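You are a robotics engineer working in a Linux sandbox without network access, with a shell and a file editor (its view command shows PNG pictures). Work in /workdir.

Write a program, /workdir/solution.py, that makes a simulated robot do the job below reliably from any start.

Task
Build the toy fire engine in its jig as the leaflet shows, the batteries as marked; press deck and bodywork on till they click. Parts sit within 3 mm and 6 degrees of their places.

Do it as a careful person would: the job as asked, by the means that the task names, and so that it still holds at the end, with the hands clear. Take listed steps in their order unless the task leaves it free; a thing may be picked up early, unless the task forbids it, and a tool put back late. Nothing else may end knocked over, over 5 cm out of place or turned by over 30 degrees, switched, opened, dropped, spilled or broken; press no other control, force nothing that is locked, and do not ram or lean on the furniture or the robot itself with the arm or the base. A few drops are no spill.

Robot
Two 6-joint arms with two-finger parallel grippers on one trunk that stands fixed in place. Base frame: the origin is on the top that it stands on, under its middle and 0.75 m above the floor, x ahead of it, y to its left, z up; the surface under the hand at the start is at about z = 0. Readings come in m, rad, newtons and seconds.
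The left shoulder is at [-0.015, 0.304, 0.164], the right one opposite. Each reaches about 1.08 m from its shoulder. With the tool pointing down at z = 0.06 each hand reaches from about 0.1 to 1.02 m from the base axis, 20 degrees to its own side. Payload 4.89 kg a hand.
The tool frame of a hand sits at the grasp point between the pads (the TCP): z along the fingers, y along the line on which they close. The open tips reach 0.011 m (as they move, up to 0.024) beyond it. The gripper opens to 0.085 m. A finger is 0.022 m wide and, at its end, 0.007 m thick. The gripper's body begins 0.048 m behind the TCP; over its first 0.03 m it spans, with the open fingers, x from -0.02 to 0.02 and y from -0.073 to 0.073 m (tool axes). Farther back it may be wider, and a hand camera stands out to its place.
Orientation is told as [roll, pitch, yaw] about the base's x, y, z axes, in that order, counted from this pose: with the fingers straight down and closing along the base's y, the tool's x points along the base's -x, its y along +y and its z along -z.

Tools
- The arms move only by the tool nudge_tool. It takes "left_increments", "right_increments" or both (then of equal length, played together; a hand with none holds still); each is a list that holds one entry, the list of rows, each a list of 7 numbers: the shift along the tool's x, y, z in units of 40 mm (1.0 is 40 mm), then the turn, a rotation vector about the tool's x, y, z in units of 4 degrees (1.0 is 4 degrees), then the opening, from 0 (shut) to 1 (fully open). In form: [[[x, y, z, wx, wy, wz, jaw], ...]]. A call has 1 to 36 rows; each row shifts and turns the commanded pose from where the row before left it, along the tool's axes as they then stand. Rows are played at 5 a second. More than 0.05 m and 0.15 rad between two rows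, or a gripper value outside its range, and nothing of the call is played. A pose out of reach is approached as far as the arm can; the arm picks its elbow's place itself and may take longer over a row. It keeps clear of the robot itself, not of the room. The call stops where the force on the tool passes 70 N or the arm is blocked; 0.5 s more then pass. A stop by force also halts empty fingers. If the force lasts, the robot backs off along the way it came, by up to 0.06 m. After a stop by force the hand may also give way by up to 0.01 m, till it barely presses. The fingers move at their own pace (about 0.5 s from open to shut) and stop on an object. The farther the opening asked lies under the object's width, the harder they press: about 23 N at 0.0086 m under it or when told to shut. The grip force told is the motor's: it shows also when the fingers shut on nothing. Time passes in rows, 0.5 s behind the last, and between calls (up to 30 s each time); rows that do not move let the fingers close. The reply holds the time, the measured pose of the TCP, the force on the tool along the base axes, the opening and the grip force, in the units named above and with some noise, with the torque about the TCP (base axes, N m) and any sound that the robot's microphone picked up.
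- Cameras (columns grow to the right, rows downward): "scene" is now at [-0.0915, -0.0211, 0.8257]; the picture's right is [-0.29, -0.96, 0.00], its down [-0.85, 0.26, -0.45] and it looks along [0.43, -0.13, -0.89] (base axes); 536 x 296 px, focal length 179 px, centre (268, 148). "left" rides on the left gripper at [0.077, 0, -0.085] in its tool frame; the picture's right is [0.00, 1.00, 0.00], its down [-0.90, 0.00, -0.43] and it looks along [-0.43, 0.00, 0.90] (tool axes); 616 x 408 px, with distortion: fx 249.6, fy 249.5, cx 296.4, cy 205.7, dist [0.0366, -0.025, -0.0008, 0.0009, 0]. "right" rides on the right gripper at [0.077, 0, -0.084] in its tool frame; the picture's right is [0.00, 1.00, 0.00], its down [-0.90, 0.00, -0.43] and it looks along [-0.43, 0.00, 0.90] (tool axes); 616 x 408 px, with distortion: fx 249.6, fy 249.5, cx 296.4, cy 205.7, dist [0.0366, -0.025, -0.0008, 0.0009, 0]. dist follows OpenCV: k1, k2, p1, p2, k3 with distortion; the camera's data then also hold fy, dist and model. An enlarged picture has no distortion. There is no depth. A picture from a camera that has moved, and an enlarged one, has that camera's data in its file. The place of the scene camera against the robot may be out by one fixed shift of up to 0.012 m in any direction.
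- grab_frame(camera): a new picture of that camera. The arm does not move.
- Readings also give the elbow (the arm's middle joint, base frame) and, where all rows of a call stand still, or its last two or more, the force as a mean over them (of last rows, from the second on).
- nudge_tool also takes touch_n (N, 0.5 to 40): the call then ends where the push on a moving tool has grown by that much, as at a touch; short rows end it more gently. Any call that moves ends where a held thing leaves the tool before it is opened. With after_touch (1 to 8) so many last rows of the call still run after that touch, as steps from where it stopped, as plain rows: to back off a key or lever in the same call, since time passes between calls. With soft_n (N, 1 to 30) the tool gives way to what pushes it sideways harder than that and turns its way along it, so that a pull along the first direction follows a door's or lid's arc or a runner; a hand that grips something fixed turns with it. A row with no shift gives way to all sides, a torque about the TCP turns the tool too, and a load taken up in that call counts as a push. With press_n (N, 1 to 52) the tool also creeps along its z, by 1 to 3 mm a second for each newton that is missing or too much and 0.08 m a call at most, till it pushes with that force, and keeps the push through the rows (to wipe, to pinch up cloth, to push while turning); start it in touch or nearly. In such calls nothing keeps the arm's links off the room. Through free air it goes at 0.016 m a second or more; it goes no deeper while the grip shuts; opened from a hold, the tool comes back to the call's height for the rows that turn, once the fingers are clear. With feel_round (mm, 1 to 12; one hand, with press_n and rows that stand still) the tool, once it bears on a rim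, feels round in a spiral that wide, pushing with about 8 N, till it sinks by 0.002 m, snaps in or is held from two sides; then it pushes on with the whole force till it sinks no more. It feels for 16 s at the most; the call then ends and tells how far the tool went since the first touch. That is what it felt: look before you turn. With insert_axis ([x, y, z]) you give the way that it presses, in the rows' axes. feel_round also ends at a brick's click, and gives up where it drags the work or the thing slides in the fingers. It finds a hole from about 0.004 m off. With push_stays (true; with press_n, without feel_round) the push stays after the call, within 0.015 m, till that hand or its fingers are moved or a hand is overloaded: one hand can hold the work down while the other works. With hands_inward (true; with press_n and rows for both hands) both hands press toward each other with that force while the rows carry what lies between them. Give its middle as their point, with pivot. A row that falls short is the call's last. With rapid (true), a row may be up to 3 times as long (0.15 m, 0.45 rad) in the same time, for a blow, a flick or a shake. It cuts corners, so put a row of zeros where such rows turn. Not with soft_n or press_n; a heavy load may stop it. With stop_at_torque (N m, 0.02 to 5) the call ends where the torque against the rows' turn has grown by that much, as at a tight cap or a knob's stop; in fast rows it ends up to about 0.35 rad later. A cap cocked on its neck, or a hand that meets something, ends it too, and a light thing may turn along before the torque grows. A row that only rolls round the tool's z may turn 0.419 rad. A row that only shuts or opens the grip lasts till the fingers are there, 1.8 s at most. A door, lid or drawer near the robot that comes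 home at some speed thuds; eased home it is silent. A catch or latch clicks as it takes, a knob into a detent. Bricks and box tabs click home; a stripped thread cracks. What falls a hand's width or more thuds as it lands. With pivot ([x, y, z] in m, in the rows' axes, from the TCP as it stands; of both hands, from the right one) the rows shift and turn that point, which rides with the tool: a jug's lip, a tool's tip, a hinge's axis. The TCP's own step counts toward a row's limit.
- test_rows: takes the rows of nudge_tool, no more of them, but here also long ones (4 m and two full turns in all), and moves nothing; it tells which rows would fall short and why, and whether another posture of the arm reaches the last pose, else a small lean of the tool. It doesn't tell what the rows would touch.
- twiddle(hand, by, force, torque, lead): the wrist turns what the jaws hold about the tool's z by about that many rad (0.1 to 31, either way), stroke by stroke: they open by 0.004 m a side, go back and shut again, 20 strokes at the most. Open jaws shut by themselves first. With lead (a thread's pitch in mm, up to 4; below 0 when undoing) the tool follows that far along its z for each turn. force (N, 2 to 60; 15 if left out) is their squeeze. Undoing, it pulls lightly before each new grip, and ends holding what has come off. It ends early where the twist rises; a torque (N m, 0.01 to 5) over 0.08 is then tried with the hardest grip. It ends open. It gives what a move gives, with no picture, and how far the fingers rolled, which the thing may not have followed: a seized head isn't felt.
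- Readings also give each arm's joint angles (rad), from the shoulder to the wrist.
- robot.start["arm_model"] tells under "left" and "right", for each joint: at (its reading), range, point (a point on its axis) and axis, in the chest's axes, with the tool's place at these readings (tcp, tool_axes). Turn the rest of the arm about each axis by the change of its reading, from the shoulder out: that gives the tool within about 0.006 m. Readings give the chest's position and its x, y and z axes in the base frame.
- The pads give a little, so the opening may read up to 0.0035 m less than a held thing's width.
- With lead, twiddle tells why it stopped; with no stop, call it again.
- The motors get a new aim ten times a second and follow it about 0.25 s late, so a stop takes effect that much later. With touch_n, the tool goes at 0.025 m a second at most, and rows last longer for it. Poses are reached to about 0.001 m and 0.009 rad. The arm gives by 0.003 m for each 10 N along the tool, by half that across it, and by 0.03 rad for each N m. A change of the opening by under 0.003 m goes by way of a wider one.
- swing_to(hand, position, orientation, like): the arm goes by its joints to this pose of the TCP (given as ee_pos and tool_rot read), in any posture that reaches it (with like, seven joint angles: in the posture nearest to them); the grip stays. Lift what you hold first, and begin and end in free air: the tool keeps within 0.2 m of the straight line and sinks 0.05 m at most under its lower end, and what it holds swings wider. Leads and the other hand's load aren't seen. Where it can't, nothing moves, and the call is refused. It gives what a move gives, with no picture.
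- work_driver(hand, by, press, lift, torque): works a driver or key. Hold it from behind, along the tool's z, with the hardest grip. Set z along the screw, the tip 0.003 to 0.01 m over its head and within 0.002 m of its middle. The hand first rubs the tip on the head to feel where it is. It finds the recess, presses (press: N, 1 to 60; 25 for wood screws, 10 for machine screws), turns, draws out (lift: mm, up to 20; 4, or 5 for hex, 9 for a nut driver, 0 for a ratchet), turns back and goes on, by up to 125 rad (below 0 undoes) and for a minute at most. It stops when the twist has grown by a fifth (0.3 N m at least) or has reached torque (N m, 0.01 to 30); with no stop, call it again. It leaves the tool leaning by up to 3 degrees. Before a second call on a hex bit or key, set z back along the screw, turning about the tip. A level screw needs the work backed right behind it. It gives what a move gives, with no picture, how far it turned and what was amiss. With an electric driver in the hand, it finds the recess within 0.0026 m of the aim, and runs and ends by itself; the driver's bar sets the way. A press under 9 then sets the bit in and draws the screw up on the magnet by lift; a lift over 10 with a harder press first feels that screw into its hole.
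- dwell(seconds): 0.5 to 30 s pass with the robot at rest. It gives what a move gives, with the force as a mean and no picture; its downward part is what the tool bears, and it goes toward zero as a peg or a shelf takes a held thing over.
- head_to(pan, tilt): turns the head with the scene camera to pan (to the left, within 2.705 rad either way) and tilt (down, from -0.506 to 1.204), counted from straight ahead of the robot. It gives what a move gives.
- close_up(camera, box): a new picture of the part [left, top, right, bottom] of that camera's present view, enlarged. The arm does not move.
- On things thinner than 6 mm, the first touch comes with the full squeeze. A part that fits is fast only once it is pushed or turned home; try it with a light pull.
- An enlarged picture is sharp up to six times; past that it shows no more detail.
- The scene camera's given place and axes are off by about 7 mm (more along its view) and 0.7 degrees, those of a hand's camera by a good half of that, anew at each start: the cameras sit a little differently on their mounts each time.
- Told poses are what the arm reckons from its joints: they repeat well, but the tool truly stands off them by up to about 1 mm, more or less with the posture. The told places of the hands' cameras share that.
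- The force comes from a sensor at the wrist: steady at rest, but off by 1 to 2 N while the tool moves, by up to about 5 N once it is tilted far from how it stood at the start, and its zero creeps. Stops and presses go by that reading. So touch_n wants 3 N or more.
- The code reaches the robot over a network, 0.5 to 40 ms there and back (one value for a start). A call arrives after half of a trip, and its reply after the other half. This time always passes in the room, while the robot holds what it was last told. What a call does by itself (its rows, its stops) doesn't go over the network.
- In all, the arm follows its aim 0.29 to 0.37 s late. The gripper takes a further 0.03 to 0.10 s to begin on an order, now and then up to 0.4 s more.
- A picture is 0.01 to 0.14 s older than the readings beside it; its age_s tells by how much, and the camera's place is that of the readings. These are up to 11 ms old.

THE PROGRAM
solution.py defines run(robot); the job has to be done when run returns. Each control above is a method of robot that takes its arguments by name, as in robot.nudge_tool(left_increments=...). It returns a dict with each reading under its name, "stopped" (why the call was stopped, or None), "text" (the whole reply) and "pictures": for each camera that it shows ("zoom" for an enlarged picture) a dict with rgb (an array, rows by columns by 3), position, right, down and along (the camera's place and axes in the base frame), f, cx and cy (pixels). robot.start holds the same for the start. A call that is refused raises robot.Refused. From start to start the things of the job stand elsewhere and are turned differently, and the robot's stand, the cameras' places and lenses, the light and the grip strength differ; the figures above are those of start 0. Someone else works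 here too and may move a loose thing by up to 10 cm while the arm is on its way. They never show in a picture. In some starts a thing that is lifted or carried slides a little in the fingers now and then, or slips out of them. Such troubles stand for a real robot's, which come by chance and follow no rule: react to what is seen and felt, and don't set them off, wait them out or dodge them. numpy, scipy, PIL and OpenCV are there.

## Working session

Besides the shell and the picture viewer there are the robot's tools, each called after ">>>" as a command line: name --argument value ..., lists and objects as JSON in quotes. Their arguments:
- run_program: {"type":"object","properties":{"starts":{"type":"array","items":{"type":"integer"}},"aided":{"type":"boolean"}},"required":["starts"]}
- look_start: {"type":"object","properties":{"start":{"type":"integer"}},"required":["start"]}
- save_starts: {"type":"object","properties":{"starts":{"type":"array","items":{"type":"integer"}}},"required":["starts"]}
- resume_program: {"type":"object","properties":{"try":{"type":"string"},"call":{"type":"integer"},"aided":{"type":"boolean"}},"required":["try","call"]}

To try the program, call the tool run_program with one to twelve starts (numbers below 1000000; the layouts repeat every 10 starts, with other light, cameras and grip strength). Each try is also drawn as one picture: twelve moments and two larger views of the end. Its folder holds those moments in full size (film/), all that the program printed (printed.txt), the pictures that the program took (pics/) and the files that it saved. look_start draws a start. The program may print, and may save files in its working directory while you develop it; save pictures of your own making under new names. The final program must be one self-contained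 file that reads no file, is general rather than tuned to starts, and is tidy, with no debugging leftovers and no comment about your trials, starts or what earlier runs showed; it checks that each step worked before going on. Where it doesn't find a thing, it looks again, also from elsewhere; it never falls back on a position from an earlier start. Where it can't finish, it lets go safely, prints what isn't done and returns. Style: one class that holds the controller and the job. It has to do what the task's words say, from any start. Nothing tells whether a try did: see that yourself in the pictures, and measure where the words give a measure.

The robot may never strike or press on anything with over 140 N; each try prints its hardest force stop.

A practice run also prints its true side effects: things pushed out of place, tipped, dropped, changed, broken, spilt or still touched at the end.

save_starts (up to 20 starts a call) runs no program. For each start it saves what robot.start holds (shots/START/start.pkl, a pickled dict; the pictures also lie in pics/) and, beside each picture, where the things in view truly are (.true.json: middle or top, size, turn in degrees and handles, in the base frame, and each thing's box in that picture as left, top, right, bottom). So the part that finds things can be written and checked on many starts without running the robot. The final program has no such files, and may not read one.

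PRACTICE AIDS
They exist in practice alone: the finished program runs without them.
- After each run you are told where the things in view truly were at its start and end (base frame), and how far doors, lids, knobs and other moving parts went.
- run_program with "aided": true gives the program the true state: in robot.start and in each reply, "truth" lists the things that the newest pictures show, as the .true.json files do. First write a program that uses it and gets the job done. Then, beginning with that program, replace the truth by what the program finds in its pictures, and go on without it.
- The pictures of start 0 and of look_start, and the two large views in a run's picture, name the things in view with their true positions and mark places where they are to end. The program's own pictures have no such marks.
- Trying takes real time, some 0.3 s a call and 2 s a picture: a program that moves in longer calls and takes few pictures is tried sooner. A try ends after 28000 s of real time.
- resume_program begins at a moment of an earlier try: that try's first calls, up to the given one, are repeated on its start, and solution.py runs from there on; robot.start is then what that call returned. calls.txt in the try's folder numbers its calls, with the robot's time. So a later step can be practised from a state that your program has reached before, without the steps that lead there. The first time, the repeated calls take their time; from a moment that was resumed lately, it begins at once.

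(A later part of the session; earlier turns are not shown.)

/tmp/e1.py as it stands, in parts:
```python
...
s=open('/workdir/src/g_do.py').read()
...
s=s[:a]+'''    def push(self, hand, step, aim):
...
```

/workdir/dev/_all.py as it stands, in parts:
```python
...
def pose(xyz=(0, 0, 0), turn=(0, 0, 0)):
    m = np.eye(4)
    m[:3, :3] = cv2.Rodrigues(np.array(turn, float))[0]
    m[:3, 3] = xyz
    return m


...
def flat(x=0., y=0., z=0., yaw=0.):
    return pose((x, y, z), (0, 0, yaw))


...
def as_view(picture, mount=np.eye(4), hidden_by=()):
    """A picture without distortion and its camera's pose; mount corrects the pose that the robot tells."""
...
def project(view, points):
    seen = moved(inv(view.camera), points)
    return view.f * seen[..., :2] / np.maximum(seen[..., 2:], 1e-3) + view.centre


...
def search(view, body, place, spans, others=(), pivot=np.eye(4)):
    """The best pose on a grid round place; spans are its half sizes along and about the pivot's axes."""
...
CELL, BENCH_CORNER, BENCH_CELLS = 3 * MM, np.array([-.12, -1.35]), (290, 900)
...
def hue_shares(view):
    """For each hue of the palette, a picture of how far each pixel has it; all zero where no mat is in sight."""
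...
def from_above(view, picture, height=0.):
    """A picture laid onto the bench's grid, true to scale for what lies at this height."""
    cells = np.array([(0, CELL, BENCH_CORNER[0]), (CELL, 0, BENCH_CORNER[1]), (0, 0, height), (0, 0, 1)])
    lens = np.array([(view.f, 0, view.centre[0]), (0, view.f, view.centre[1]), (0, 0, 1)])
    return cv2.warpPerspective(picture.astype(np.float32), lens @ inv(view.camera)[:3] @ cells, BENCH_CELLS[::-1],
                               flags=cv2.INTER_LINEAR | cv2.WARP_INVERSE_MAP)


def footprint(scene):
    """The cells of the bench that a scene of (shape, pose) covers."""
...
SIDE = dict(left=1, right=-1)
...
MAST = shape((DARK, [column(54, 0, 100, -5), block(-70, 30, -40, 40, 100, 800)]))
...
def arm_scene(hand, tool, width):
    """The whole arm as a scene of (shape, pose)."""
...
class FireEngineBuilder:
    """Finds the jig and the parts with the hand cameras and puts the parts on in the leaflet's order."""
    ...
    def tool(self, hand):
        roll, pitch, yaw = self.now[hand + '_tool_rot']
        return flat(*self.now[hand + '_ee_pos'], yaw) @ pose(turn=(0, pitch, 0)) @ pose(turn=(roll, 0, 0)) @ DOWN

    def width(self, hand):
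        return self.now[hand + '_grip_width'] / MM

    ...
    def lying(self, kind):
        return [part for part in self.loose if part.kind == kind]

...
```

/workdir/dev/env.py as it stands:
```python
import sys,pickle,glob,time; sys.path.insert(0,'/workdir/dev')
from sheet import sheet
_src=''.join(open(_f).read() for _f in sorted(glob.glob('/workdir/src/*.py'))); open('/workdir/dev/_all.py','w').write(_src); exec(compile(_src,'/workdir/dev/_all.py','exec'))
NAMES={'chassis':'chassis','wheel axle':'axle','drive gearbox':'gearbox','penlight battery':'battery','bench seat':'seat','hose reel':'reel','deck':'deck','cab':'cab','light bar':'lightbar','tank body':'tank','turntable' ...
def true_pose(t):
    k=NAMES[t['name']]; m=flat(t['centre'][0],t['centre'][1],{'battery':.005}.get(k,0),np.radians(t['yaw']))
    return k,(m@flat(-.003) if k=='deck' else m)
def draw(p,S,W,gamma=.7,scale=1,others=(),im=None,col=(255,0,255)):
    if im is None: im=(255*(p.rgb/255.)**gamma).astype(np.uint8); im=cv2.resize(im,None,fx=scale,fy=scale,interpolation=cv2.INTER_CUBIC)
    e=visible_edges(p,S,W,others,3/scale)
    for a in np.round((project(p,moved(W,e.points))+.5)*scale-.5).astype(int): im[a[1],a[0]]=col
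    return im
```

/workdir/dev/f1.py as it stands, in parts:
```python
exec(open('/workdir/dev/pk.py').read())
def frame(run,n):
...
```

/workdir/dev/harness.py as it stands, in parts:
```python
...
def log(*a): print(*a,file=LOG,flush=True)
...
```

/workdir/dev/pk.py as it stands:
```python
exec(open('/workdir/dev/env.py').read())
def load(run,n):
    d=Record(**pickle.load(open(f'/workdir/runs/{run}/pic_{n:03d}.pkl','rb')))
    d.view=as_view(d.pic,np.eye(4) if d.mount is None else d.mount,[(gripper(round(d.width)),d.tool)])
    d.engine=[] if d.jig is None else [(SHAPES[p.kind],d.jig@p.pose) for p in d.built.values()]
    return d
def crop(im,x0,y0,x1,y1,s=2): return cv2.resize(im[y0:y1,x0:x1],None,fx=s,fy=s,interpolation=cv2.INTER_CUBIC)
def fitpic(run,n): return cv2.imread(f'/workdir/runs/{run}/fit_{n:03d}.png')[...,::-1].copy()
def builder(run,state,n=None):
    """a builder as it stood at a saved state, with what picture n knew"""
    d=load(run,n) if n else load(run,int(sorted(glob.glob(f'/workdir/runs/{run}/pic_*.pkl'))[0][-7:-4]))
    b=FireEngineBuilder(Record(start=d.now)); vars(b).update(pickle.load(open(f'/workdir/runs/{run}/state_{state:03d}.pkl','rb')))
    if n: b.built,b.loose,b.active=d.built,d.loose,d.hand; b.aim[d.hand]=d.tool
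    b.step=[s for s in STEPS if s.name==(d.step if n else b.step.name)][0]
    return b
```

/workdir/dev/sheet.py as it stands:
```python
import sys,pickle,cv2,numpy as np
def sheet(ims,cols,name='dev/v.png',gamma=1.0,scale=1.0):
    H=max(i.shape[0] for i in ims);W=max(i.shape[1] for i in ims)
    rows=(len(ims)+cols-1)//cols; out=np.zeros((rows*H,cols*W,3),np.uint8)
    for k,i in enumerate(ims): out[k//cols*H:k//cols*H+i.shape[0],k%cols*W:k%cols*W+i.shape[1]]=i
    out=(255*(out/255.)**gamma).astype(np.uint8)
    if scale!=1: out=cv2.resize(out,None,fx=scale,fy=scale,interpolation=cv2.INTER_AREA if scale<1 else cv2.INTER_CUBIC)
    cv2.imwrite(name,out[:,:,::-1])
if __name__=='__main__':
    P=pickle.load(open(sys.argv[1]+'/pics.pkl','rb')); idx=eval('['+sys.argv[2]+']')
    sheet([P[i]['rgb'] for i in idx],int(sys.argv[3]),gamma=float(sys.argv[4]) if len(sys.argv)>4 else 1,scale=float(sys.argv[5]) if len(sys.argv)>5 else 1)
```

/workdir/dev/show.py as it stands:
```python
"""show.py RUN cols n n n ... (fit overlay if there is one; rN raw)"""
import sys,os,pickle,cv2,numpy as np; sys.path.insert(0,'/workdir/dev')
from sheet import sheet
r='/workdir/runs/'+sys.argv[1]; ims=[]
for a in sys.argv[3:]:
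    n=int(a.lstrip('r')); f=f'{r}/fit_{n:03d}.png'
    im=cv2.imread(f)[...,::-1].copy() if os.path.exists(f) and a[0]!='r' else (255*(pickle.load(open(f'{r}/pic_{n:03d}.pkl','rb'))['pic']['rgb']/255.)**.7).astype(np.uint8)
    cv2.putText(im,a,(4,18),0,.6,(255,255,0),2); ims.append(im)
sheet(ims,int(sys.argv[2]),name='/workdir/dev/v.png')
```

```bash
cd /workdir && L=runs/019_start115/log.txt; f(){ grep -v "grab_frame\|close_up" | sed 's/stopped in row/row/; s/ (left hand)//; s/ (right hand)//; s/nudge //; s/touch_n/t/' | cut -c1-150; }; awk '/^== front axle/,/^== left battery/' $L | f | head -32; echo ...; awk '/^== gearbox/,/^== deck/' $L | f | head -34; echo ...;  awk '/^== seat/,/^== tank/' $L | f; grep calibrate $L
```

```text
== front axle (call 120, t 194, wall 214)
  PICK axle left cost 0.4 lean 1 room 6.0 at (462.3,579.2,-0.2 y90.9) goal (275.2,19.6,12.2 y-90.0) tilt 0 w 14
122 t202.3 l 32  (425.0,578.5,94.3 y90.8) F [0.0, -0.5, 0.8] w29.9 g0 
   rec 123 axle (462.3,579.2,-0.2 y90.9) -> (461.9,579.5,-0.2 y90.7) q 0.61
   TRUE loose axle [0.5, 1.0, 0.5] yaw 0.3 tilt 17
125 t203.6 l 2  (425.7,579.5,76.8 y90.8) F [0.2, 0.4, 0.2] w29.9 g0 
126 t205.3 l 2 {'t': 4} (426.0,579.2,56.8 y90.8) F [0.5, -0.5, 0.1] w29.9 g0 
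127 t206.3 l 1  (426.0,579.2,56.8 y90.8) F [0.8, -0.9, 0.3] w16.7 g0 
128 t207.4 l 1  (426.1,579.2,56.8 y90.8) F [0.6, -0.5, 0.5] w13.6 g34 
130 t214.7 l 33  (311.6,19.7,92.2 y-89.7) F [-0.2, -0.8, -0.2] w13.6 g34 
   fit 131 axle d [3.9, -0.1, 0.0] [-0.0, -0.1, 0.0] q 0.61
   fit 131 axle d [0.1, -0.4, 4.5] [-0.1, -0.0, 0.2] q 0.22
   fit 131 engine d [0.9, 0.0, -0.4] [-0.0, 0.0, 0.0] q 0.45
   TRUE held axle [3.5, -0.4, -0.2] yaw -0.3 tilt 11
132 t216.4 l 2 {'t': 6} (311.3,18.7,82.8 y-90.1) F [0.0, -0.7, 0.2] w13.6 g34 
133 t217.7 l 4 {'t': 5} (311.6,18.6,80.3 y-90.1) F [0.4, 0.1, 1.1] w13.6 g34 row 4: TOUCH
134 t218.8 l 9 {'t': 5} (311.7,18.5,80.3 y-90.1) F [0.7, 0.1, 1.7] w13.6 g33 row 3: TOUCH
135 t220.2 l 10 {'t': 10} (311.9,18.4,80.0 y-90.1) F [-0.1, -0.7, 0.8] w13.6 g34 row 4: TOUCH
136 t221.1 l 1 {'t': 12} (310.9,18.6,84.5 y-90.1) F [0.5, -0.7, -0.4] w13.6 g34 
137 t222.2 l 2 {'t': 6} (311.3,17.7,82.5 y-90.1) F [0.2, -0.2, -0.1] w13.6 g34 
138 t223.5 l 4 {'t': 5} (311.5,17.3,80.0 y-90.1) F [-0.2, -0.3, 0.1] w13.6 g34 row 4: TOUCH
139 t224.7 l 8 {'t': 5} (311.2,16.9,80.0 y-89.7) F [0.5, 0.2, 0.8] w13.6 g34 row 3: TOUCH
140 t226.1 l 10 {'t': 10} (311.4,17.0,79.8 y-89.7) F [-0.1, -0.1, 1.0] w13.9 g34 row 5: TOUCH
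141 t226.9 l 1 {'t': 12} (310.9,18.0,84.1 y-90.2) F [0.2, -0.3, -0.4] w13.9 g34 
142 t228.0 l 2 {'t': 6} (311.1,20.3,82.2 y-90.2) F [1.0, -0.3, -0.1] w13.6 g34 
143 t229.4 l 4 {'t': 5} (311.2,20.8,79.2 y-90.2) F [0.2, 0.2, -0.7] w13.6 g34 row 4: TOUCH
144 t231.1 l 8 {'t': 5} (311.1,21.3,71.9 y-90.3) F [-0.7, 1.4, -0.1] w13.6 g34 row 6: TOUCH
145 t232.5 l 6 {'t': 10} (311.1,21.1,71.5 y-90.1) F [0.4, 0.8, 1.2] w13.9 g34 row 4: TOUCH
146 t233.7 l 1 {'t': 12} (311.0,19.1,84.4 y-89.6) F [-0.3, 0.3, -0.9] w13.9 g33 
147 t234.8 l 2 {'t': 6} (312.1,17.4,82.7 y-89.6) F [-0.1, -0.5, 0.1] w13.9 g34 
148 t236.0 l 4 {'t': 5} (312.2,17.4,82.6 y-89.6) F [0.3, -0.2, 0.1] w13.9 g34 row 3: TOUCH
149 t237.2 l 10 {'t': 5} (312.3,17.0,82.6 y-89.6) F [0.0, -0.8, 0.9] w13.6 g34 row 3: TOUCH
...
== gearbox (call 229, t 338, wall 339)
  PICK gearbox left cost 3.5 lean 20 room 4.7 at (350.4,257.2,-0.1 y109.3) goal (275.3,90.6,26.0 y-90.0) tilt 0 w 25.6
231 t345.5 l 28  (361.0,227.9,95.9 y-70.4) F [2.3, -0.7, -0.3] w41.1 g0 
   rec 232 gearbox (350.4,257.2,-0.1 y109.3) -> (349.7,256.3,-0.1 y109.0) q 0.59
   TRUE loose gearbox [0.9, 0.4, 0.4] yaw -0.0 tilt 0
234 t346.7 l 2  (360.2,226.4,56.1 y-70.8) F [2.1, -0.9, 0.1] w41.1 g0 
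235 t348.5 l 2 {'t': 4} (360.0,226.7,33.7 y-70.8) F [2.1, -0.8, 0.4] w41.1 g0 
236 t349.6 l 1  (360.0,226.7,33.6 y-70.8) F [2.0, -0.8, 0.5] w28.6 g0 
237 t350.6 l 1  (360.0,226.7,33.7 y-70.8) F [1.7, -0.4, 0.4] w25.8 g38 
239 t357.2 l 29  (274.8,122.0,77.4 y89.8) F [-1.4, -0.4, -0.1] w25.8 g37 
   fit 240 gearbox d [-1.7, -0.2, 0.0] [0.0, 0.1, -0.0] q 0.43
   fit 240 gearbox d [0.2, -0.2, -1.3] [0.0, 5.1, 0.1] q 0.44
   fit 240 engine d [0.6, 0.3, 0.1] [-0.0, -0.0, 0.0] q 0.46
   TRUE held gearbox [-1.7, -0.3, -0.2] yaw 0.2 tilt 0
241 t359.0 l 2 {'t': 6} (275.3,120.9,69.0 y89.8) F [-2.0, -0.2, -1.0] w25.8 g37 
242 t360.1 l 2 {'t': 5} (276.0,121.2,67.2 y89.6) F [-3.3, 0.4, 3.3] w25.8 g37 
243 t361.8 l 6 {'t': 5} (276.1,120.9,61.9 y90.0) F [-0.6, 0.7, 1.1] w25.8 g37 row 6: TOUCH
  SET gearbox True [0.5, -0.5, 2.0] calls 3
244 t363.3 l 1  (275.9,121.3,61.7 y90.0) F [-0.9, 0.6, -0.2] w30.9 g0 
245 t364.6 l 3  (275.8,121.4,102.8 y90.0) F [-2.1, -0.3, -0.9] w30.9 g0 
247 t366.3 l 5  (274.5,84.6,132.1 y90.1) F [0.8, 0.5, 0.0] w85.3 g0 
250 t368.4 l 7  (311.0,123.4,119.9 y90.3) F [-1.7, 0.7, -2.5] w84.7 g0 
   fit 248 engine d [0.8, 0.6, -0.2] [-0.0, -0.0, -0.2] q 0.44
   fit 251 engine d [1.1, 0.1, -0.3] [-0.0, -0.0, -0.2] q 0.47
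   fit 248 251 gearbox d [2.2, 0.8, 4.2] [1.7, -3.7, -0.0] q 0.49
   TRUE seated gearbox [2.6, 0.7, 4.3] yaw 0.0 tilt 4
check failed gearbox 251
253 t371.6 l 7  (274.9,131.0,121.3 y90.1) F [1.1, -1.0, -0.6] w0.0 g28 
254 t373.7 l 2 {'t': 5} (275.1,130.7,86.4 y90.1) F [0.3, -0.4, 0.7] w0.0 g28 
255 t375.4 l 5 {'t': 5} (275.0,130.7,77.2 y90.1) F [0.8, -0.8, 0.4] w0.0 g28 
256 t376.9 l 6 {'t': 5} (274.9,130.9,72.2 y90.1) F [-0.6, -1.6, 0.7] w0.0 g29 row 5: TOUCH
257 t378.2 l 3  (275.1,130.5,121.9 y89.7) F [0.8, -0.7, -0.5] w0.0 g28 
pressed gearbox True 0 -> 0 257
259 t379.7 l 4  (275.3,49.8,121.1 y89.7) F [0.2, -0.4, 0.1] w0.0 g29 
...
== seat (call 373, t 511, wall 497)
  PICK seat left cost 0.5 lean 0 room 6.0 at (381.0,86.1,-0.1 y38.2) goal (276.0,30.7,58.3 y-89.8) tilt 0 w 40
375 t516.2 l 14  (380.9,86.1,93.0 y38.2) F [0.0, -1.0, 0.8] w56.4 g0 
   rec 376 seat (381.0,86.1,-0.1 y38.2) -> (381.2,85.9,-0.2 y37.8) q 0.54
   TRUE loose seat [0.5, 1.0, 0.7] yaw 0.2 tilt 0
378 t518.1 l 2  (381.0,85.2,62.9 y37.7) F [-0.2, -0.9, 1.4] w56.4 g0 
379 t520.6 l 3 {'t': 4} (381.2,85.6,24.0 y37.7) F [0.7, -1.0, 0.0] w56.4 g0 
380 t521.6 l 1  (381.1,85.6,23.9 y37.7) F [0.6, -0.9, 0.1] w43.2 g0 
381 t522.7 l 1  (381.1,85.6,23.9 y37.7) F [0.1, -1.1, 0.1] w40.1 g35 
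383 t528.0 l 23  (276.1,31.0,99.4 y-89.5) F [0.0, -0.5, -0.1] w40.1 g35 
   fit 384 seat d [0.7, 0.1, 0.0] [0.0, 0.7, -0.0] q 0.33
   fit 384 seat d [-0.0, 0.1, 1.1] [0.1, -0.0, -0.1] q 0.33
   fit 384 engine d [0.5, 0.0, 0.2] [-0.0, -0.0, -0.0] q 0.43
   TRUE held seat [0.7, -0.1, 0.2] yaw -0.5 tilt 0
385 t529.9 l 2 {'t': 6} (274.9,30.7,90.9 y-90.0) F [-0.2, -0.7, 0.5] w40.1 g35 
386 t531.0 l 2 {'t': 5} (276.1,30.5,88.8 y-90.0) F [-0.4, 0.6, 2.0] w40.1 g35 
387 t532.2 l 6 {'t': 5} (275.9,31.0,87.6 y-90.0) F [-0.7, 0.4, 1.6] w40.1 g34 row 4: TOUCH
388 t533.6 l 7 {'t': 10} (276.1,31.3,86.2 y-89.6) F [-0.4, 3.2, -2.0] w40.1 g36 row 4: TOUCH
389 t534.5 l 1 {'t': 12} (276.2,29.7,94.6 y-89.7) F [0.1, -1.2, -0.7] w40.1 g35 
390 t535.6 l 2 {'t': 6} (275.9,27.9,92.7 y-89.7) F [-0.3, -1.0, -0.1] w40.1 g35 
391 t537.3 l 3 {'t': 5} (276.3,28.6,90.1 y-90.2) F [0.2, 0.4, 0.5] w40.1 g35 row 3: TOUCH
392 t538.4 l 7 {'t': 5} (276.4,28.5,90.1 y-90.2) F [0.1, -0.1, 1.2] w40.1 g35 row 3: TOUCH
393 t539.9 l 8 {'t': 10} (276.4,28.5,90.1 y-89.7) F [0.1, -0.7, 0.7] w40.1 g35 row 5: TOUCH
394 t540.7 l 1 {'t': 12} (276.1,29.5,92.9 y-89.7) F [-0.5, -0.7, -0.3] w40.1 g36 
395 t541.8 l 2 {'t': 6} (275.4,31.8,90.8 y-89.7) F [-0.1, -0.7, -0.2] w40.1 g35 
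396 t542.9 l 2 {'t': 5} (275.5,31.7,89.0 y-89.7) F [0.3, -0.6, 0.3] w40.1 g36 
397 t544.5 l 6 {'t': 5} (276.1,31.9,83.3 y-89.7) F [-0.6, -0.6, 1.7] w40.1 g35 row 5: TOUCH
  SET seat True [0.1, 1.5, 0.7] calls 13
set_in seat True 384 13
398 t545.6 l 1  (276.0,31.9,83.2 y-90.2) F [-0.3, -0.5, 0.2] w45.6 g0 
399 t546.9 l 3  (275.8,31.9,123.6 y-90.2) F [-0.6, -0.8, -0.4] w45.6 g0 
401 t548.4 l 4  (275.8,35.9,170.2 y-90.2) F [-0.3, -1.5, 0.1] w85.3 g0 
404 t550.5 l 7  (311.1,-1.8,157.9 y-89.8) F [2.2, -1.4, -1.8] w85.3 g0 
   fit 402 engine d [0.5, 0.3, 0.4] [-0.0, -0.0, -0.0] q 0.41
   fit 405 engine d [0.7, 0.4, 0.0] [0.0, -0.0, -0.0] q 0.35
   fit 402 405 seat d [-0.6, 0.2, 0.1] [0.2, 0.2, 0.0] q 0.46
   TRUE seated seat [0.2, -0.2, 1.2] yaw -0.2 tilt 0
== tank (call 405, t 550, wall 541)
  calibrate left True [0.1, 5.1, 5.5] [-0.1, 0.08, -0.12] (275.3,119.2,0.0 y-90.0)
  calibrate right True [-0.7, -1.8, 3.9] [0.38, 0.05, -0.18] (275.3,119.2,0.0 y-90.0)
```

```bash
cd /workdir && cat > /tmp/t3.py <<'EOF'
import re,glob,numpy as np
rows=[]
for f in sorted(glob.glob('/workdir/runs/01[49]*/log.txt')):
    L=open(f).read().split('\n'); lean=0
    for i,l in enumerate(L):
        if 'PICK' in l: lean=int(re.search(r'lean (\d+)',l)[1])
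        if 'TRUE held' in l:
            fits=[x for x in L[i-5:i] if x.startswith('   fit') and 'engine' not in x][-2:]; eng=[x for x in L[i-3:i] if 'engine' in x]
            if len(fits)<2: continue
            num=lambda s:[float(v) for v in re.findall(r'-?\d+\.\d+',s)]
            a,b,t=num(fits[0]),num(fits[1]),num(l); e=num(eng[0]) if eng else [0]*7
            rows.append((f.split('/')[-2],fits[0].split()[1],l.split()[2],lean,a,b,t,e))
print(len(rows))
small=[r for r in rows if abs(r[6][2])<1.2]
for k in sorted({r[2] for r in rows}):
    R=[r for r in small if r[2]==k]; ax=np.array([r[4][:2] for r in R]); t=np.array([r[6][:2] for r in R])
    print(k,len(R),'true rms',np.sqrt((t**2).mean(0)).round(2),'fit-true rms',np.sqrt(((ax-t)**2).mean(0)).round(2),'fit mean',ax.mean(0).round(2))
for r in rows:
    if abs(r[4][0])>1.1 or abs(r[4][1])>1.1 or abs(r[6][2])>1.2 or abs(r[6][0])>1.3: print(r[0][2:],r[1],r[2],r[3],'| lat',r[4][:2],r[4][-1],'| slid',r[5][0],r[5][2],r[5][4],r[5][-1],'| true',r[6][:3])
EOF
python /tmp/t3.py
```

```text
214
axle 43 true rms [0.79 0.41] fit-true rms [0.56 0.61] fit mean [ 0.01 -0.07]
battery 28 true rms [0.73 0.41] fit-true rms [0.83 0.47] fit mean [ 0.15 -0.06]
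cab 11 true rms [0.48 0.33] fit-true rms [0.53 0.47] fit mean [-0.14 -0.17]
chassis 14 true rms [0.7  0.49] fit-true rms [0.44 0.57] fit mean [-0.24 -0.09]
deck 13 true rms [0.53 0.28] fit-true rms [0.72 0.33] fit mean [ 0.15 -0.06]
gearbox 15 true rms [0.92 0.44] fit-true rms [0.8  0.45] fit mean [-0.29 -0.  ]
ladder 8 true rms [4.9  0.37] fit-true rms [4.83 0.58] fit mean [-0.08 -0.15]
lightbar 9 true rms [0.48 0.27] fit-true rms [0.42 0.38] fit mean [-0.19 -0.08]
reel 24 true rms [0.59 0.37] fit-true rms [0.66 0.52] fit mean [ 0.03 -0.14]
seat 11 true rms [0.61 0.32] fit-true rms [0.69 0.35] fit mean [-0.14  0.02]
tank 12 true rms [0.79 0.35] fit-true rms [1.17 0.45] fit mean [0.26 0.03]
turntable 10 true rms [0.22 0.33] fit-true rms [0.34 0.38] fit mean [-0.07 -0.16]
4_start0 117 axle 0 | lat [0.5, -0.1] 0.15 | slid 0.5 -7.1 0.0 0.59 | true [0.7, 0.6, -7.3]
4_start1 190 battery 0 | lat [1.3, 0.4] 0.55 | slid 0.0 1.6 1.3 0.55 | true [0.0, -0.3, 0.7]
4_start1 458 turntable 30 | lat [0.5, 0.0] 0.39 | slid 0.2 0.3 1.1 0.39 | true [-0.2, -0.4, -9.9]
4_start1 492 turntable 40 | lat [0.4, 0.1] 0.44 | slid 0.2 0.4 0.5 0.44 | true [0.4, 0.0, -10.7]
4_start1 526 turntable 20 | lat [1.4, 0.1] 0.32 | slid -0.0 0.4 -2.2 0.25 | true [0.8, -0.7, -10.6]
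4_start3 77 chassis 20 | lat [-0.8, 0.4] 0.55 | slid -0.4 -0.6 0.2 0.54 | true [-1.4, 0.2, -0.2]
4_start3 187 battery 0 | lat [-1.3, -0.3] 0.45 | slid -0.0 -1.7 -1.1 0.46 | true [-1.0, -0.1, 0.5]
4_start3 215 gearbox 0 | lat [-0.2, -0.0] 0.51 | slid 0.0 -3.1 -3.1 0.52 | true [-2.0, 0.1, -0.3]
4_start3 317 tank 0 | lat [0.9, 0.6] 0.56 | slid 0.3 -0.1 -0.5 0.51 | true [-2.0, -0.3, 0.8]
4_start7 89 axle 0 | lat [-0.0, 0.2] 0.14 | slid 0.3 -7.0 0.0 0.58 | true [-0.5, -0.1, -7.0]
4_start7 421 cab 0 | lat [-2.0, -0.0] 0.22 | slid -0.0 -3.7 -0.7 0.59 | true [-0.3, -0.2, -3.4]
4_start7 444 turntable 0 | lat [0.7, -0.1] 0.38 | slid -0.1 2.0 -1.7 0.53 | true [-0.7, -0.4, 2.5]
4_start7 465 lightbar 0 | lat [-1.3, -0.1] 0.45 | slid 0.1 -2.3 -4.3 0.48 | true [-0.2, 0.0, -1.3]
4_start7 485 ladder 0 | lat [0.2, -0.1] 0.32 | slid -0.1 0.1 3.8 0.58 | true [-0.2, -0.3, -4.9]
4_start9 301 tank 0 | lat [0.9, 0.1] 0.63 | slid 0.4 0.2 -0.4 0.6 | true [-1.4, -0.3, 0.7]
4_start9 381 ladder 0 | lat [-0.2, -0.4] 0.57 | slid -0.2 0.2 -0.1 0.57 | true [-13.8, 0.1, -0.8]
9_start113 176 battery 0 | lat [1.3, -0.2] 0.5 | slid 0.2 1.2 -0.0 0.43 | true [0.3, 0.1, 1.0]
9_start115 131 axle 1 | lat [3.9, -0.1] 0.61 | slid 0.1 4.5 -0.0 0.22 | true [3.5, -0.4, -0.2]
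9_start115 240 gearbox 20 | lat [-1.7, -0.2] 0.43 | slid 0.2 -1.3 5.1 0.44 | true [-1.7, -0.3, -0.2]
9_start115 339 reel 0 | lat [-1.3, -0.1] 0.19 | slid 0.1 -4.6 0.0 0.38 | true [0.1, 0.4, -4.6]
9_start115 530 ladder 0 | lat [-2.6, 0.4] 0.29 | slid 0.4 -5.0 -8.6 0.57 | true [1.0, 0.5, -11.0]
9_start117 163 battery 0 | lat [-0.5, 0.0] 0.51 | slid -0.1 -0.5 -0.0 0.51 | true [-1.4, 0.2, 0.5]
9_start118 67 chassis 0 | lat [0.7, 0.8] 0.25 | slid 0.2 -5.0 -2.1 0.41 | true [-0.2, -0.4, -4.1]
9_start118 242 deck 10 | lat [0.5, 0.0] 0.04 | slid -0.0 -10.0 -2.8 0.09 | true [5.6, 0.9, -2.5]
9_start118 257 deck 20 | lat [-0.7, -0.2] 0.19 | slid 0.3 -4.0 -4.5 0.52 | true [-0.8, 0.0, -4.1]
9_start118 326 seat 10 | lat [-0.1, -0.1] 0.17 | slid 0.0 -10.9 -0.0 0.34 | true [-1.9, -0.0, -9.4]
9_start118 419 lightbar 10 | lat [-0.5, -0.3] 0.48 | slid -0.0 -0.9 0.0 0.5 | true [0.3, 0.1, -2.0]
```

```bash
cd /workdir && L=runs/019_start118/log.txt; f(){ grep -v "grab_frame\|close_up" | sed 's/stopped in row/row/; s/ (left hand)//; s/ (right hand)//; s/nudge //; s/touch_n/t/' | cut -c1-150; }; awk '/^== deck/,/^== left reel/' $L | f | head -62; python dev/show.py 019_start118 3 227 242 257
```

```text
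== deck (call 216, t 328, wall 322)
  PICK deck right cost 1.6 lean 10 room 6.0 at (148.5,-624.9,0.0 y133.8) goal (275.2,-280.4,31.0 y-89.9) tilt 0 w 56
218 t332.6 r 14  (146.7,-622.6,91.1 y-46.0) F [0.9, 0.1, 0.4] w72.3 g0 
   rec 219 deck (148.5,-624.9,0.0 y133.8) -> (148.4,-624.2,0.4 y133.7) q 0.56
   TRUE loose deck [-0.5, -0.5, 0.1] yaw 0.3 tilt 0
221 t333.9 r 2  (147.0,-622.5,62.5 y-46.6) F [0.5, 0.2, 0.1] w72.3 g0 
222 t336.3 r 3 {'t': 4} (147.1,-622.4,24.8 y-46.5) F [0.4, -0.3, 0.0] w72.3 g0 
223 t337.4 r 1  (147.1,-622.4,24.7 y-46.5) F [0.5, 0.1, -0.1] w59.1 g0 
224 t338.5 r 1  (147.1,-622.4,24.7 y-46.5) F [0.4, -0.2, 0.0] w56.1 g21 
226 t345.0 r 29  (274.8,-282.6,88.4 y89.9) F [-0.2, 0.3, -0.6] w56.1 g22 
   fit 227 deck d [1.0, 0.0, 0.0] [-0.0, -0.1, -0.0] q 0.17
   fit 227 deck d [0.6, -0.0, -6.7] [0.0, -4.7, -0.0] q 0.28
   TRUE held deck [-0.6, -0.2, -0.6] yaw 0.1 tilt 9
put back deck 227
228 t351.1 r 26  (146.4,-625.4,40.1 y-45.2) F [-2.2, -4.7, 5.6] w56.7 g22 
229 t352.4 r 9 {'t': 4} (147.5,-623.6,36.2 y-45.6) F [0.6, -0.1, -0.5] w56.7 g22 row 4: TOUCH
230 t353.9 r 1  (147.7,-622.9,36.3 y-46.1) F [0.1, -0.4, -0.1] w60.9 g0 
231 t355.4 r 4  (147.7,-623.1,103.3 y-46.0) F [0.4, -0.2, -0.8] w60.9 g0 
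  PICK deck right cost 1.7 lean 10 room 6.0 at (148.4,-624.2,0.4 y133.7) goal (275.2,-280.4,31.0 y-89.9) tilt 0 w 56
233 t362.6 r 32  (147.3,-622.3,90.6 y133.5) F [0.9, -0.5, 0.0] w72.0 g0 
   rec 234 deck (148.4,-624.2,0.4 y133.7) -> (150.3,-622.6,0.5 y133.0) q 0.64
   TRUE loose deck [0.5, -0.1, -0.0] yaw 0.0 tilt 0
236 t363.8 r 2  (149.4,-620.3,62.7 y132.9) F [1.2, -0.3, 0.9] w72.0 g0 
237 t366.2 r 3 {'t': 4} (149.3,-620.8,24.7 y132.9) F [0.7, -0.1, -0.2] w72.0 g0 
238 t367.3 r 1  (149.4,-620.8,24.7 y132.9) F [0.7, -0.3, -0.1] w58.8 g0 
239 t368.4 r 1  (149.4,-620.7,24.8 y132.9) F [0.8, -0.5, 0.4] w56.1 g22 
241 t374.9 r 29  (280.8,-281.4,93.3 y-88.2) F [10.3, 2.0, 9.8] w59.1 g23 
   fit 242 deck d [0.5, 0.0, -0.0] [-0.0, -0.1, -0.0] q 0.04
   fit 242 deck d [-0.0, 0.0, -10.0] [-0.0, -2.8, 0.0] q 0.09
   TRUE held deck [5.6, 0.9, -2.5] yaw 7.2 tilt 6
put back deck 242
243 t381.2 r 27  (131.8,-619.6,35.9 y132.1) F [-1.5, -4.7, 6.4] w57.9 g23 
244 t383.1 r 13 {'t': 4} (138.8,-618.5,27.8 y131.5) F [0.5, -0.1, -0.5] w57.3 g23 row 7: TOUCH
245 t384.2 r 1  (138.7,-618.5,27.7 y131.4) F [0.4, -0.2, 0.2] w61.5 g0 
246 t385.7 r 4  (138.9,-618.1,94.2 y131.5) F [1.0, -0.2, -0.7] w61.5 g0 
  PICK deck right cost 2.2 lean 20 room 6.0 at (150.3,-622.6,0.5 y133.0) goal (275.2,-280.4,31.0 y-89.9) tilt 0 w 56
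248 t392.5 r 30  (149.2,-623.0,92.2 y-47.1) F [0.8, 0.0, -0.2] w72.9 g0 
   rec 249 deck (150.3,-622.6,0.5 y133.0) -> (136.2,-616.1,0.8 y135.0) q 0.53
   TRUE loose deck [-1.4, 0.0, -0.3] yaw 0.0 tilt 0
251 t393.8 r 2  (135.8,-616.4,63.8 y-45.1) F [0.3, -0.1, 0.1] w72.9 g0 
252 t396.2 r 3 {'t': 4} (135.8,-616.2,26.0 y-45.1) F [0.5, -0.4, 0.1] w72.9 g0 
253 t397.5 r 1  (135.8,-616.1,26.0 y-45.1) F [0.6, -0.4, 0.0] w59.7 g0 
254 t398.5 r 1  (135.8,-616.1,26.0 y-45.1) F [0.6, -0.4, 0.0] w56.1 g23 
256 t405.1 r 29  (274.0,-280.5,89.8 y90.1) F [0.3, 0.2, -0.9] w56.1 g22 
   fit 257 deck d [-0.7, -0.2, -0.0] [0.0, 0.1, -0.0] q 0.19
   fit 257 deck d [0.3, -0.2, -4.0] [0.0, -4.5, -0.2] q 0.52
   fit 257 engine d [-0.2, 0.0, -0.1] [0.0, 0.0, 0.1] q 0.50
slid deck 257 [-1.1, 0.2, -3.6] [-0.0, 4.5, -0.3]
   TRUE held deck [-0.8, 0.0, -4.1] yaw -0.1 tilt 5
258 t406.9 r 2 {'t': 6} (274.2,-279.2,84.3 y90.4) F [0.1, -0.3, -0.7] w56.1 g23 
259 t409.5 r 10 {'t': 5} (274.2,-279.1,65.5 y90.4) F [-0.7, -0.2, -0.9] w56.1 g22 
260 t412.9 r 20 {'t': 3} (274.3,-279.2,61.1 y90.4) F [-0.2, 0.7, 0.8] w56.1 g22 row 14: TOUCH
261 t414.6 r 12 {'t': 5} (274.5,-279.4,59.9 y90.5) F [-0.6, 0.4, -3.4] w56.1 g23 heard: snap | row 6: TOUCH
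  SET deck True [-0.5, -0.1, 0.2] calls 4
262 t416.1 r 1  (274.5,-279.4,59.9 y90.5) F [-0.7, 0.4, 0.4] w61.5 g0 
263 t417.4 r 3  (274.5,-279.3,116.4 y90.3) F [-0.5, 0.9, -0.5] w61.5 g0 
265 t419.1 r 5  (275.8,-304.5,181.3 y90.5) F [0.1, -0.2, -0.3] w85.2 g0 
268 t421.2 r 7  (325.5,-251.1,168.1 y90.4) F [-1.2, 0.5, -0.5] w85.2 g0 
   fit 266 engine d [-0.2, -0.6, -0.0] [0.0, 0.0, -0.0] q 0.58
   fit 269 engine d [0.2, -0.8, 0.2] [0.0, -0.0, -0.0] q 0.51
   fit 266 269 deck d [-0.3, 0.1, 0.1] [-0.5, -0.1, 0.1] q 0.59
   TRUE seated deck [0.7, -0.1, 0.5] yaw -0.1 tilt 0
```

View /workdir/dev/v.png

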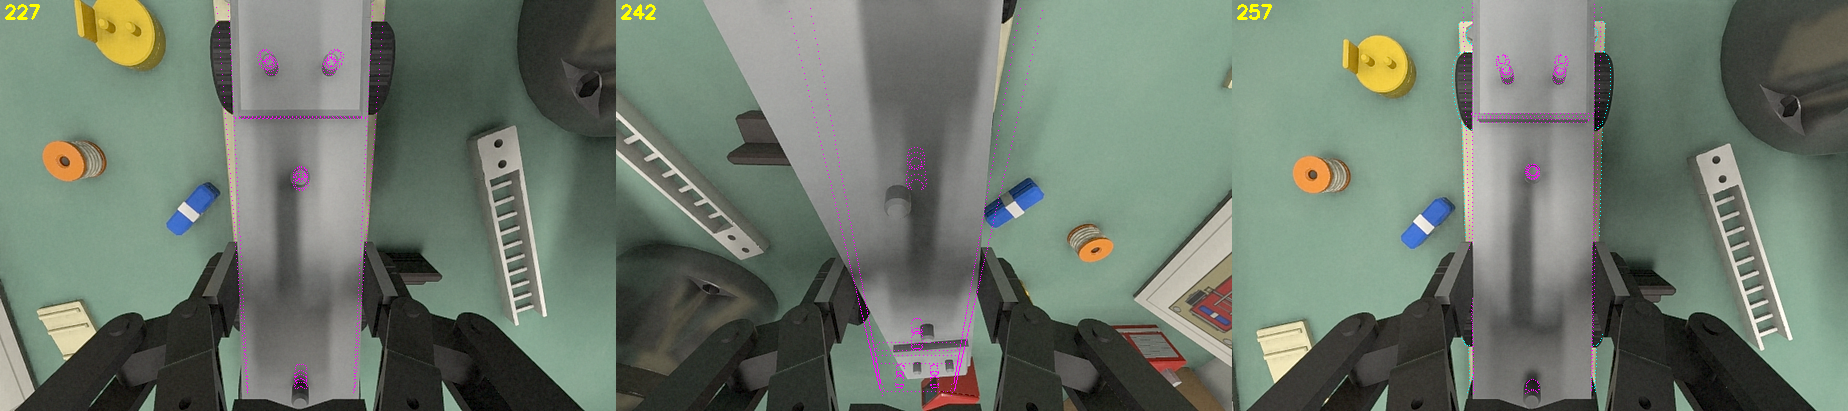

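```bash
cd /workdir && cat > /tmp/t4.py <<'EOF'
import re,glob,numpy as np
num=lambda s:[float(v) for v in re.findall(r'-?\d+\.\d+',s)]
rows=[]
for f in sorted(glob.glob('/workdir/runs/01[49]*/log.txt')):
    L=open(f).read().split('\n')
    for i,l in enumerate(L):
        if 'PICK' in l: gy=np.radians(num(l.split('goal')[1])[3])
        if 'TRUE held' in l:
            fits=[x for x in L[i-5:i] if x.startswith('   fit') and 'engine' not in x][-2:]; eng=[x for x in L[i-3:i] if 'engine' in x]
            st=[x for x in L[i:i+14] if 'SET' in x]; seated=[x for x in L[i:i+34] if 'TRUE seated' in x]
            if len(fits)<2 or not eng or not st or any('slid' in x for x in L[i-2:i]): continue
            a,e,t=num(fits[0]),num(eng[0]),num(l); s=num(st[0]); fl=np.sign(np.sin(-gy))
            rows.append((l.split()[2],a[0]*fl,a[1]*fl,e[0],e[1],-s[1],s[0],t[0]*fl,t[1]*fl))
A=np.array([r[1:] for r in rows]); print(len(A)); A=A[np.abs(A[:,6])<3]
print('cols: part x,y | engine x,y | set x,y | true x,y'); print(A.mean(0).round(2),A.std(0).round(2)); print(np.corrcoef(A.T).round(2))
for k in sorted({r[0] for r in rows}):
    B=np.array([r[1:] for r in rows if r[0]==k]); print(k,len(B),B.mean(0).round(2),B.std(0).round(2),'corr part-eng',np.corrcoef(B[:,0],B[:,2])[0,1].round(2),np.corrcoef(B[:,1],B[:,3])[0,1].round(2),'part-set',np.corrcoef(B[:,0],B[:,4])[0,1].round(2),np.corrcoef(B[:,1],B[:,5])[0,1].round(2))
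EOF
python /tmp/t4.py
```

```text
86
cols: part x,y | engine x,y | set x,y | true x,y
[-0.14 -0.07  0.26  0.04  0.01  0.09 -0.22  0.07] [0.47 0.33 0.42 0.58 0.31 0.32 0.59 0.4 ]
[[ 1.   -0.13  0.04  0.02 -0.37  0.02  0.25  0.36]
 [-0.13  1.    0.26  0.06  0.27  0.01 -0.02 -0.05]
 [ 0.04  0.26  1.    0.14 -0.16  0.09 -0.11 -0.04]
 [ 0.02  0.06  0.14  1.   -0.11 -0.12  0.1   0.02]
 [-0.37  0.27 -0.16 -0.11  1.    0.1  -0.28 -0.3 ]
 [ 0.02  0.01  0.09 -0.12  0.1   1.    0.05 -0.01]
 [ 0.25 -0.02 -0.11  0.1  -0.28  0.05  1.   -0.07]
 [ 0.36 -0.05 -0.04  0.02 -0.3  -0.01 -0.07  1.  ]]
axle 20 [-0.17  0.01  0.24  0.12  0.02  0.12 -0.36  0.17] [0.35 0.46 0.43 0.48 0.23 0.32 0.5  0.4 ] corr part-eng 0.07 0.28 part-set -0.37 0.08
battery 12 [ 0.03  0.    0.19 -0.23 -0.01  0.3  -0.08  0.02] [0.65 0.29 0.38 0.73 0.29 0.26 0.83 0.41] corr part-eng 0.33 -0.23 part-set -0.61 -0.1
cab 5 [-0.28 -0.24  0.32  0.12  0.04 -0.12 -0.06  0.02] [0.26 0.26 0.29 0.56 0.23 0.26 0.35 0.37] corr part-eng 0.23 0.26 part-set -0.05 -0.22
chassis 6 [-0.25 -0.1   0.03 -0.02  0.23  0.23 -0.25 -0.12] [0.25 0.4  0.34 0.33 0.38 0.17 0.38 0.5 ] corr part-eng 0.04 0.43 part-set -0.48 -0.45
deck 5 [ 0.06 -0.12  0.14 -0.02 -0.16  0.02 -0.12 -0.  ] [0.69 0.13 0.54 0.51 0.24 0.35 0.25 0.15] corr part-eng -0.4 0.32 part-set 0.81 0.22
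gearbox 7 [-0.31 -0.11  0.57  0.04  0.17  0.27 -0.77 -0.04] [0.72 0.19 0.33 0.62 0.28 0.41 0.47 0.43] corr part-eng -0.44 -0.04 part-set -0.41 -0.63
ladder 3 [-0.13  0.07  0.57  0.07  0.17  0.07 -0.67  0.  ] [0.45 0.26 0.21 0.21 0.57 0.21 0.42 0.36] corr part-eng 1.0 0.97 part-set -1.0 -0.7
lightbar 5 [-0.3  -0.12  0.32  0.02 -0.02 -0.08 -0.06  0.24] [0.19 0.24 0.16 0.64 0.15 0.3  0.5  0.21] corr part-eng -0.2 0.6 part-set -0.29 0.03
reel 10 [-0.07 -0.08  0.15  0.1  -0.08 -0.02 -0.03  0.37] [0.22 0.22 0.5  0.6  0.38 0.23 0.62 0.21] corr part-eng 0.59 -0.11 part-set -0.87 -0.45
seat 3 [-0.57  0.03  0.    0.1  -0.03  0.07  0.43 -0.3 ] [0.17 0.09 0.16 0.22 0.12 0.09 0.66 0.33] corr part-eng -0.24 -0.33 part-set -0.58 0.5
tank 5 [ 0.18 -0.18  0.48  0.12 -0.14 -0.12 -0.18 -0.24] [0.41 0.32 0.25 0.41 0.26 0.27 0.31 0.36] corr part-eng 0.02 -0.35 part-set -0.16 0.54
turntable 5 [-0.24 -0.1   0.32  0.22 -0.14 -0.1  -0.14  0.1 ] [0.17 0.36 0.42 0.8  0.29 0.28 0.14 0.19] corr part-eng -0.07 -0.22 part-set -0.23 0.08
```

```bash
cd /workdir && export OMP_NUM_THREADS=1; ls runs/019_start113/state_* | head -3; cat > /tmp/t5.py <<'EOF'
exec(open('/workdir/dev/pk.py').read())
def frame(run,n):
    d=load(run,n); b=FireEngineBuilder(Record(start=d.now))
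    robot=[l for a in SIDE for l in arm_scene(a,b.tool(a),b.width(a))]+[(MAST,flat())]
    v=as_view(d.pic,d.mount,robot); v.shares=hue_shares(v); d.view=v; return d
ims=[]
for run in sys.argv[1:]:
    st=sorted(glob.glob(f'/workdir/runs/{run}/state_*.pkl'))[0]; b=builder(run,int(st[-7:-4]))
    ns=[int(l.split()[0]) for l in open(f'/workdir/runs/{run}/log.txt') if 'grab_frame' in l and int(l.split()[0])<=int(st[-7:-4])][-5:]
    p=b.lying('battery'); c=(p[0].pose[:3,3]+p[1].pose[:3,3])/2
    v=min((frame(run,n).view for n in ns),key=lambda v:norm(project(v,c[None])[0]-v.centre))
    im=np.dstack([from_above(v,v.rgb[...,k]) for k in range(3)]).astype(np.uint8); i,j=((c[:2]-BENCH_CORNER)/CELL).astype(int)
    cut=lambda a:cv2.resize(a[i-30:i+30,j-30:j+30].astype(np.uint8),None,fx=5,fy=5,interpolation=cv2.INTER_NEAREST)
    m=np.dstack([footprint([(b.fixed,flat())])*255,b.vacant*120,from_above(v,v.shares['cream'])*255])
    ims+= [cut(im),cut(m)]
sheet(ims,6,name='/workdir/dev/v.png')
EOF
python /tmp/t5.py 019_start113 019_start117 019_start112 019_start114 019_start115 019_start118
```

```text
runs/019_start113/state_067.pkl
runs/019_start113/state_089.pkl
runs/019_start113/state_111.pkl
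```

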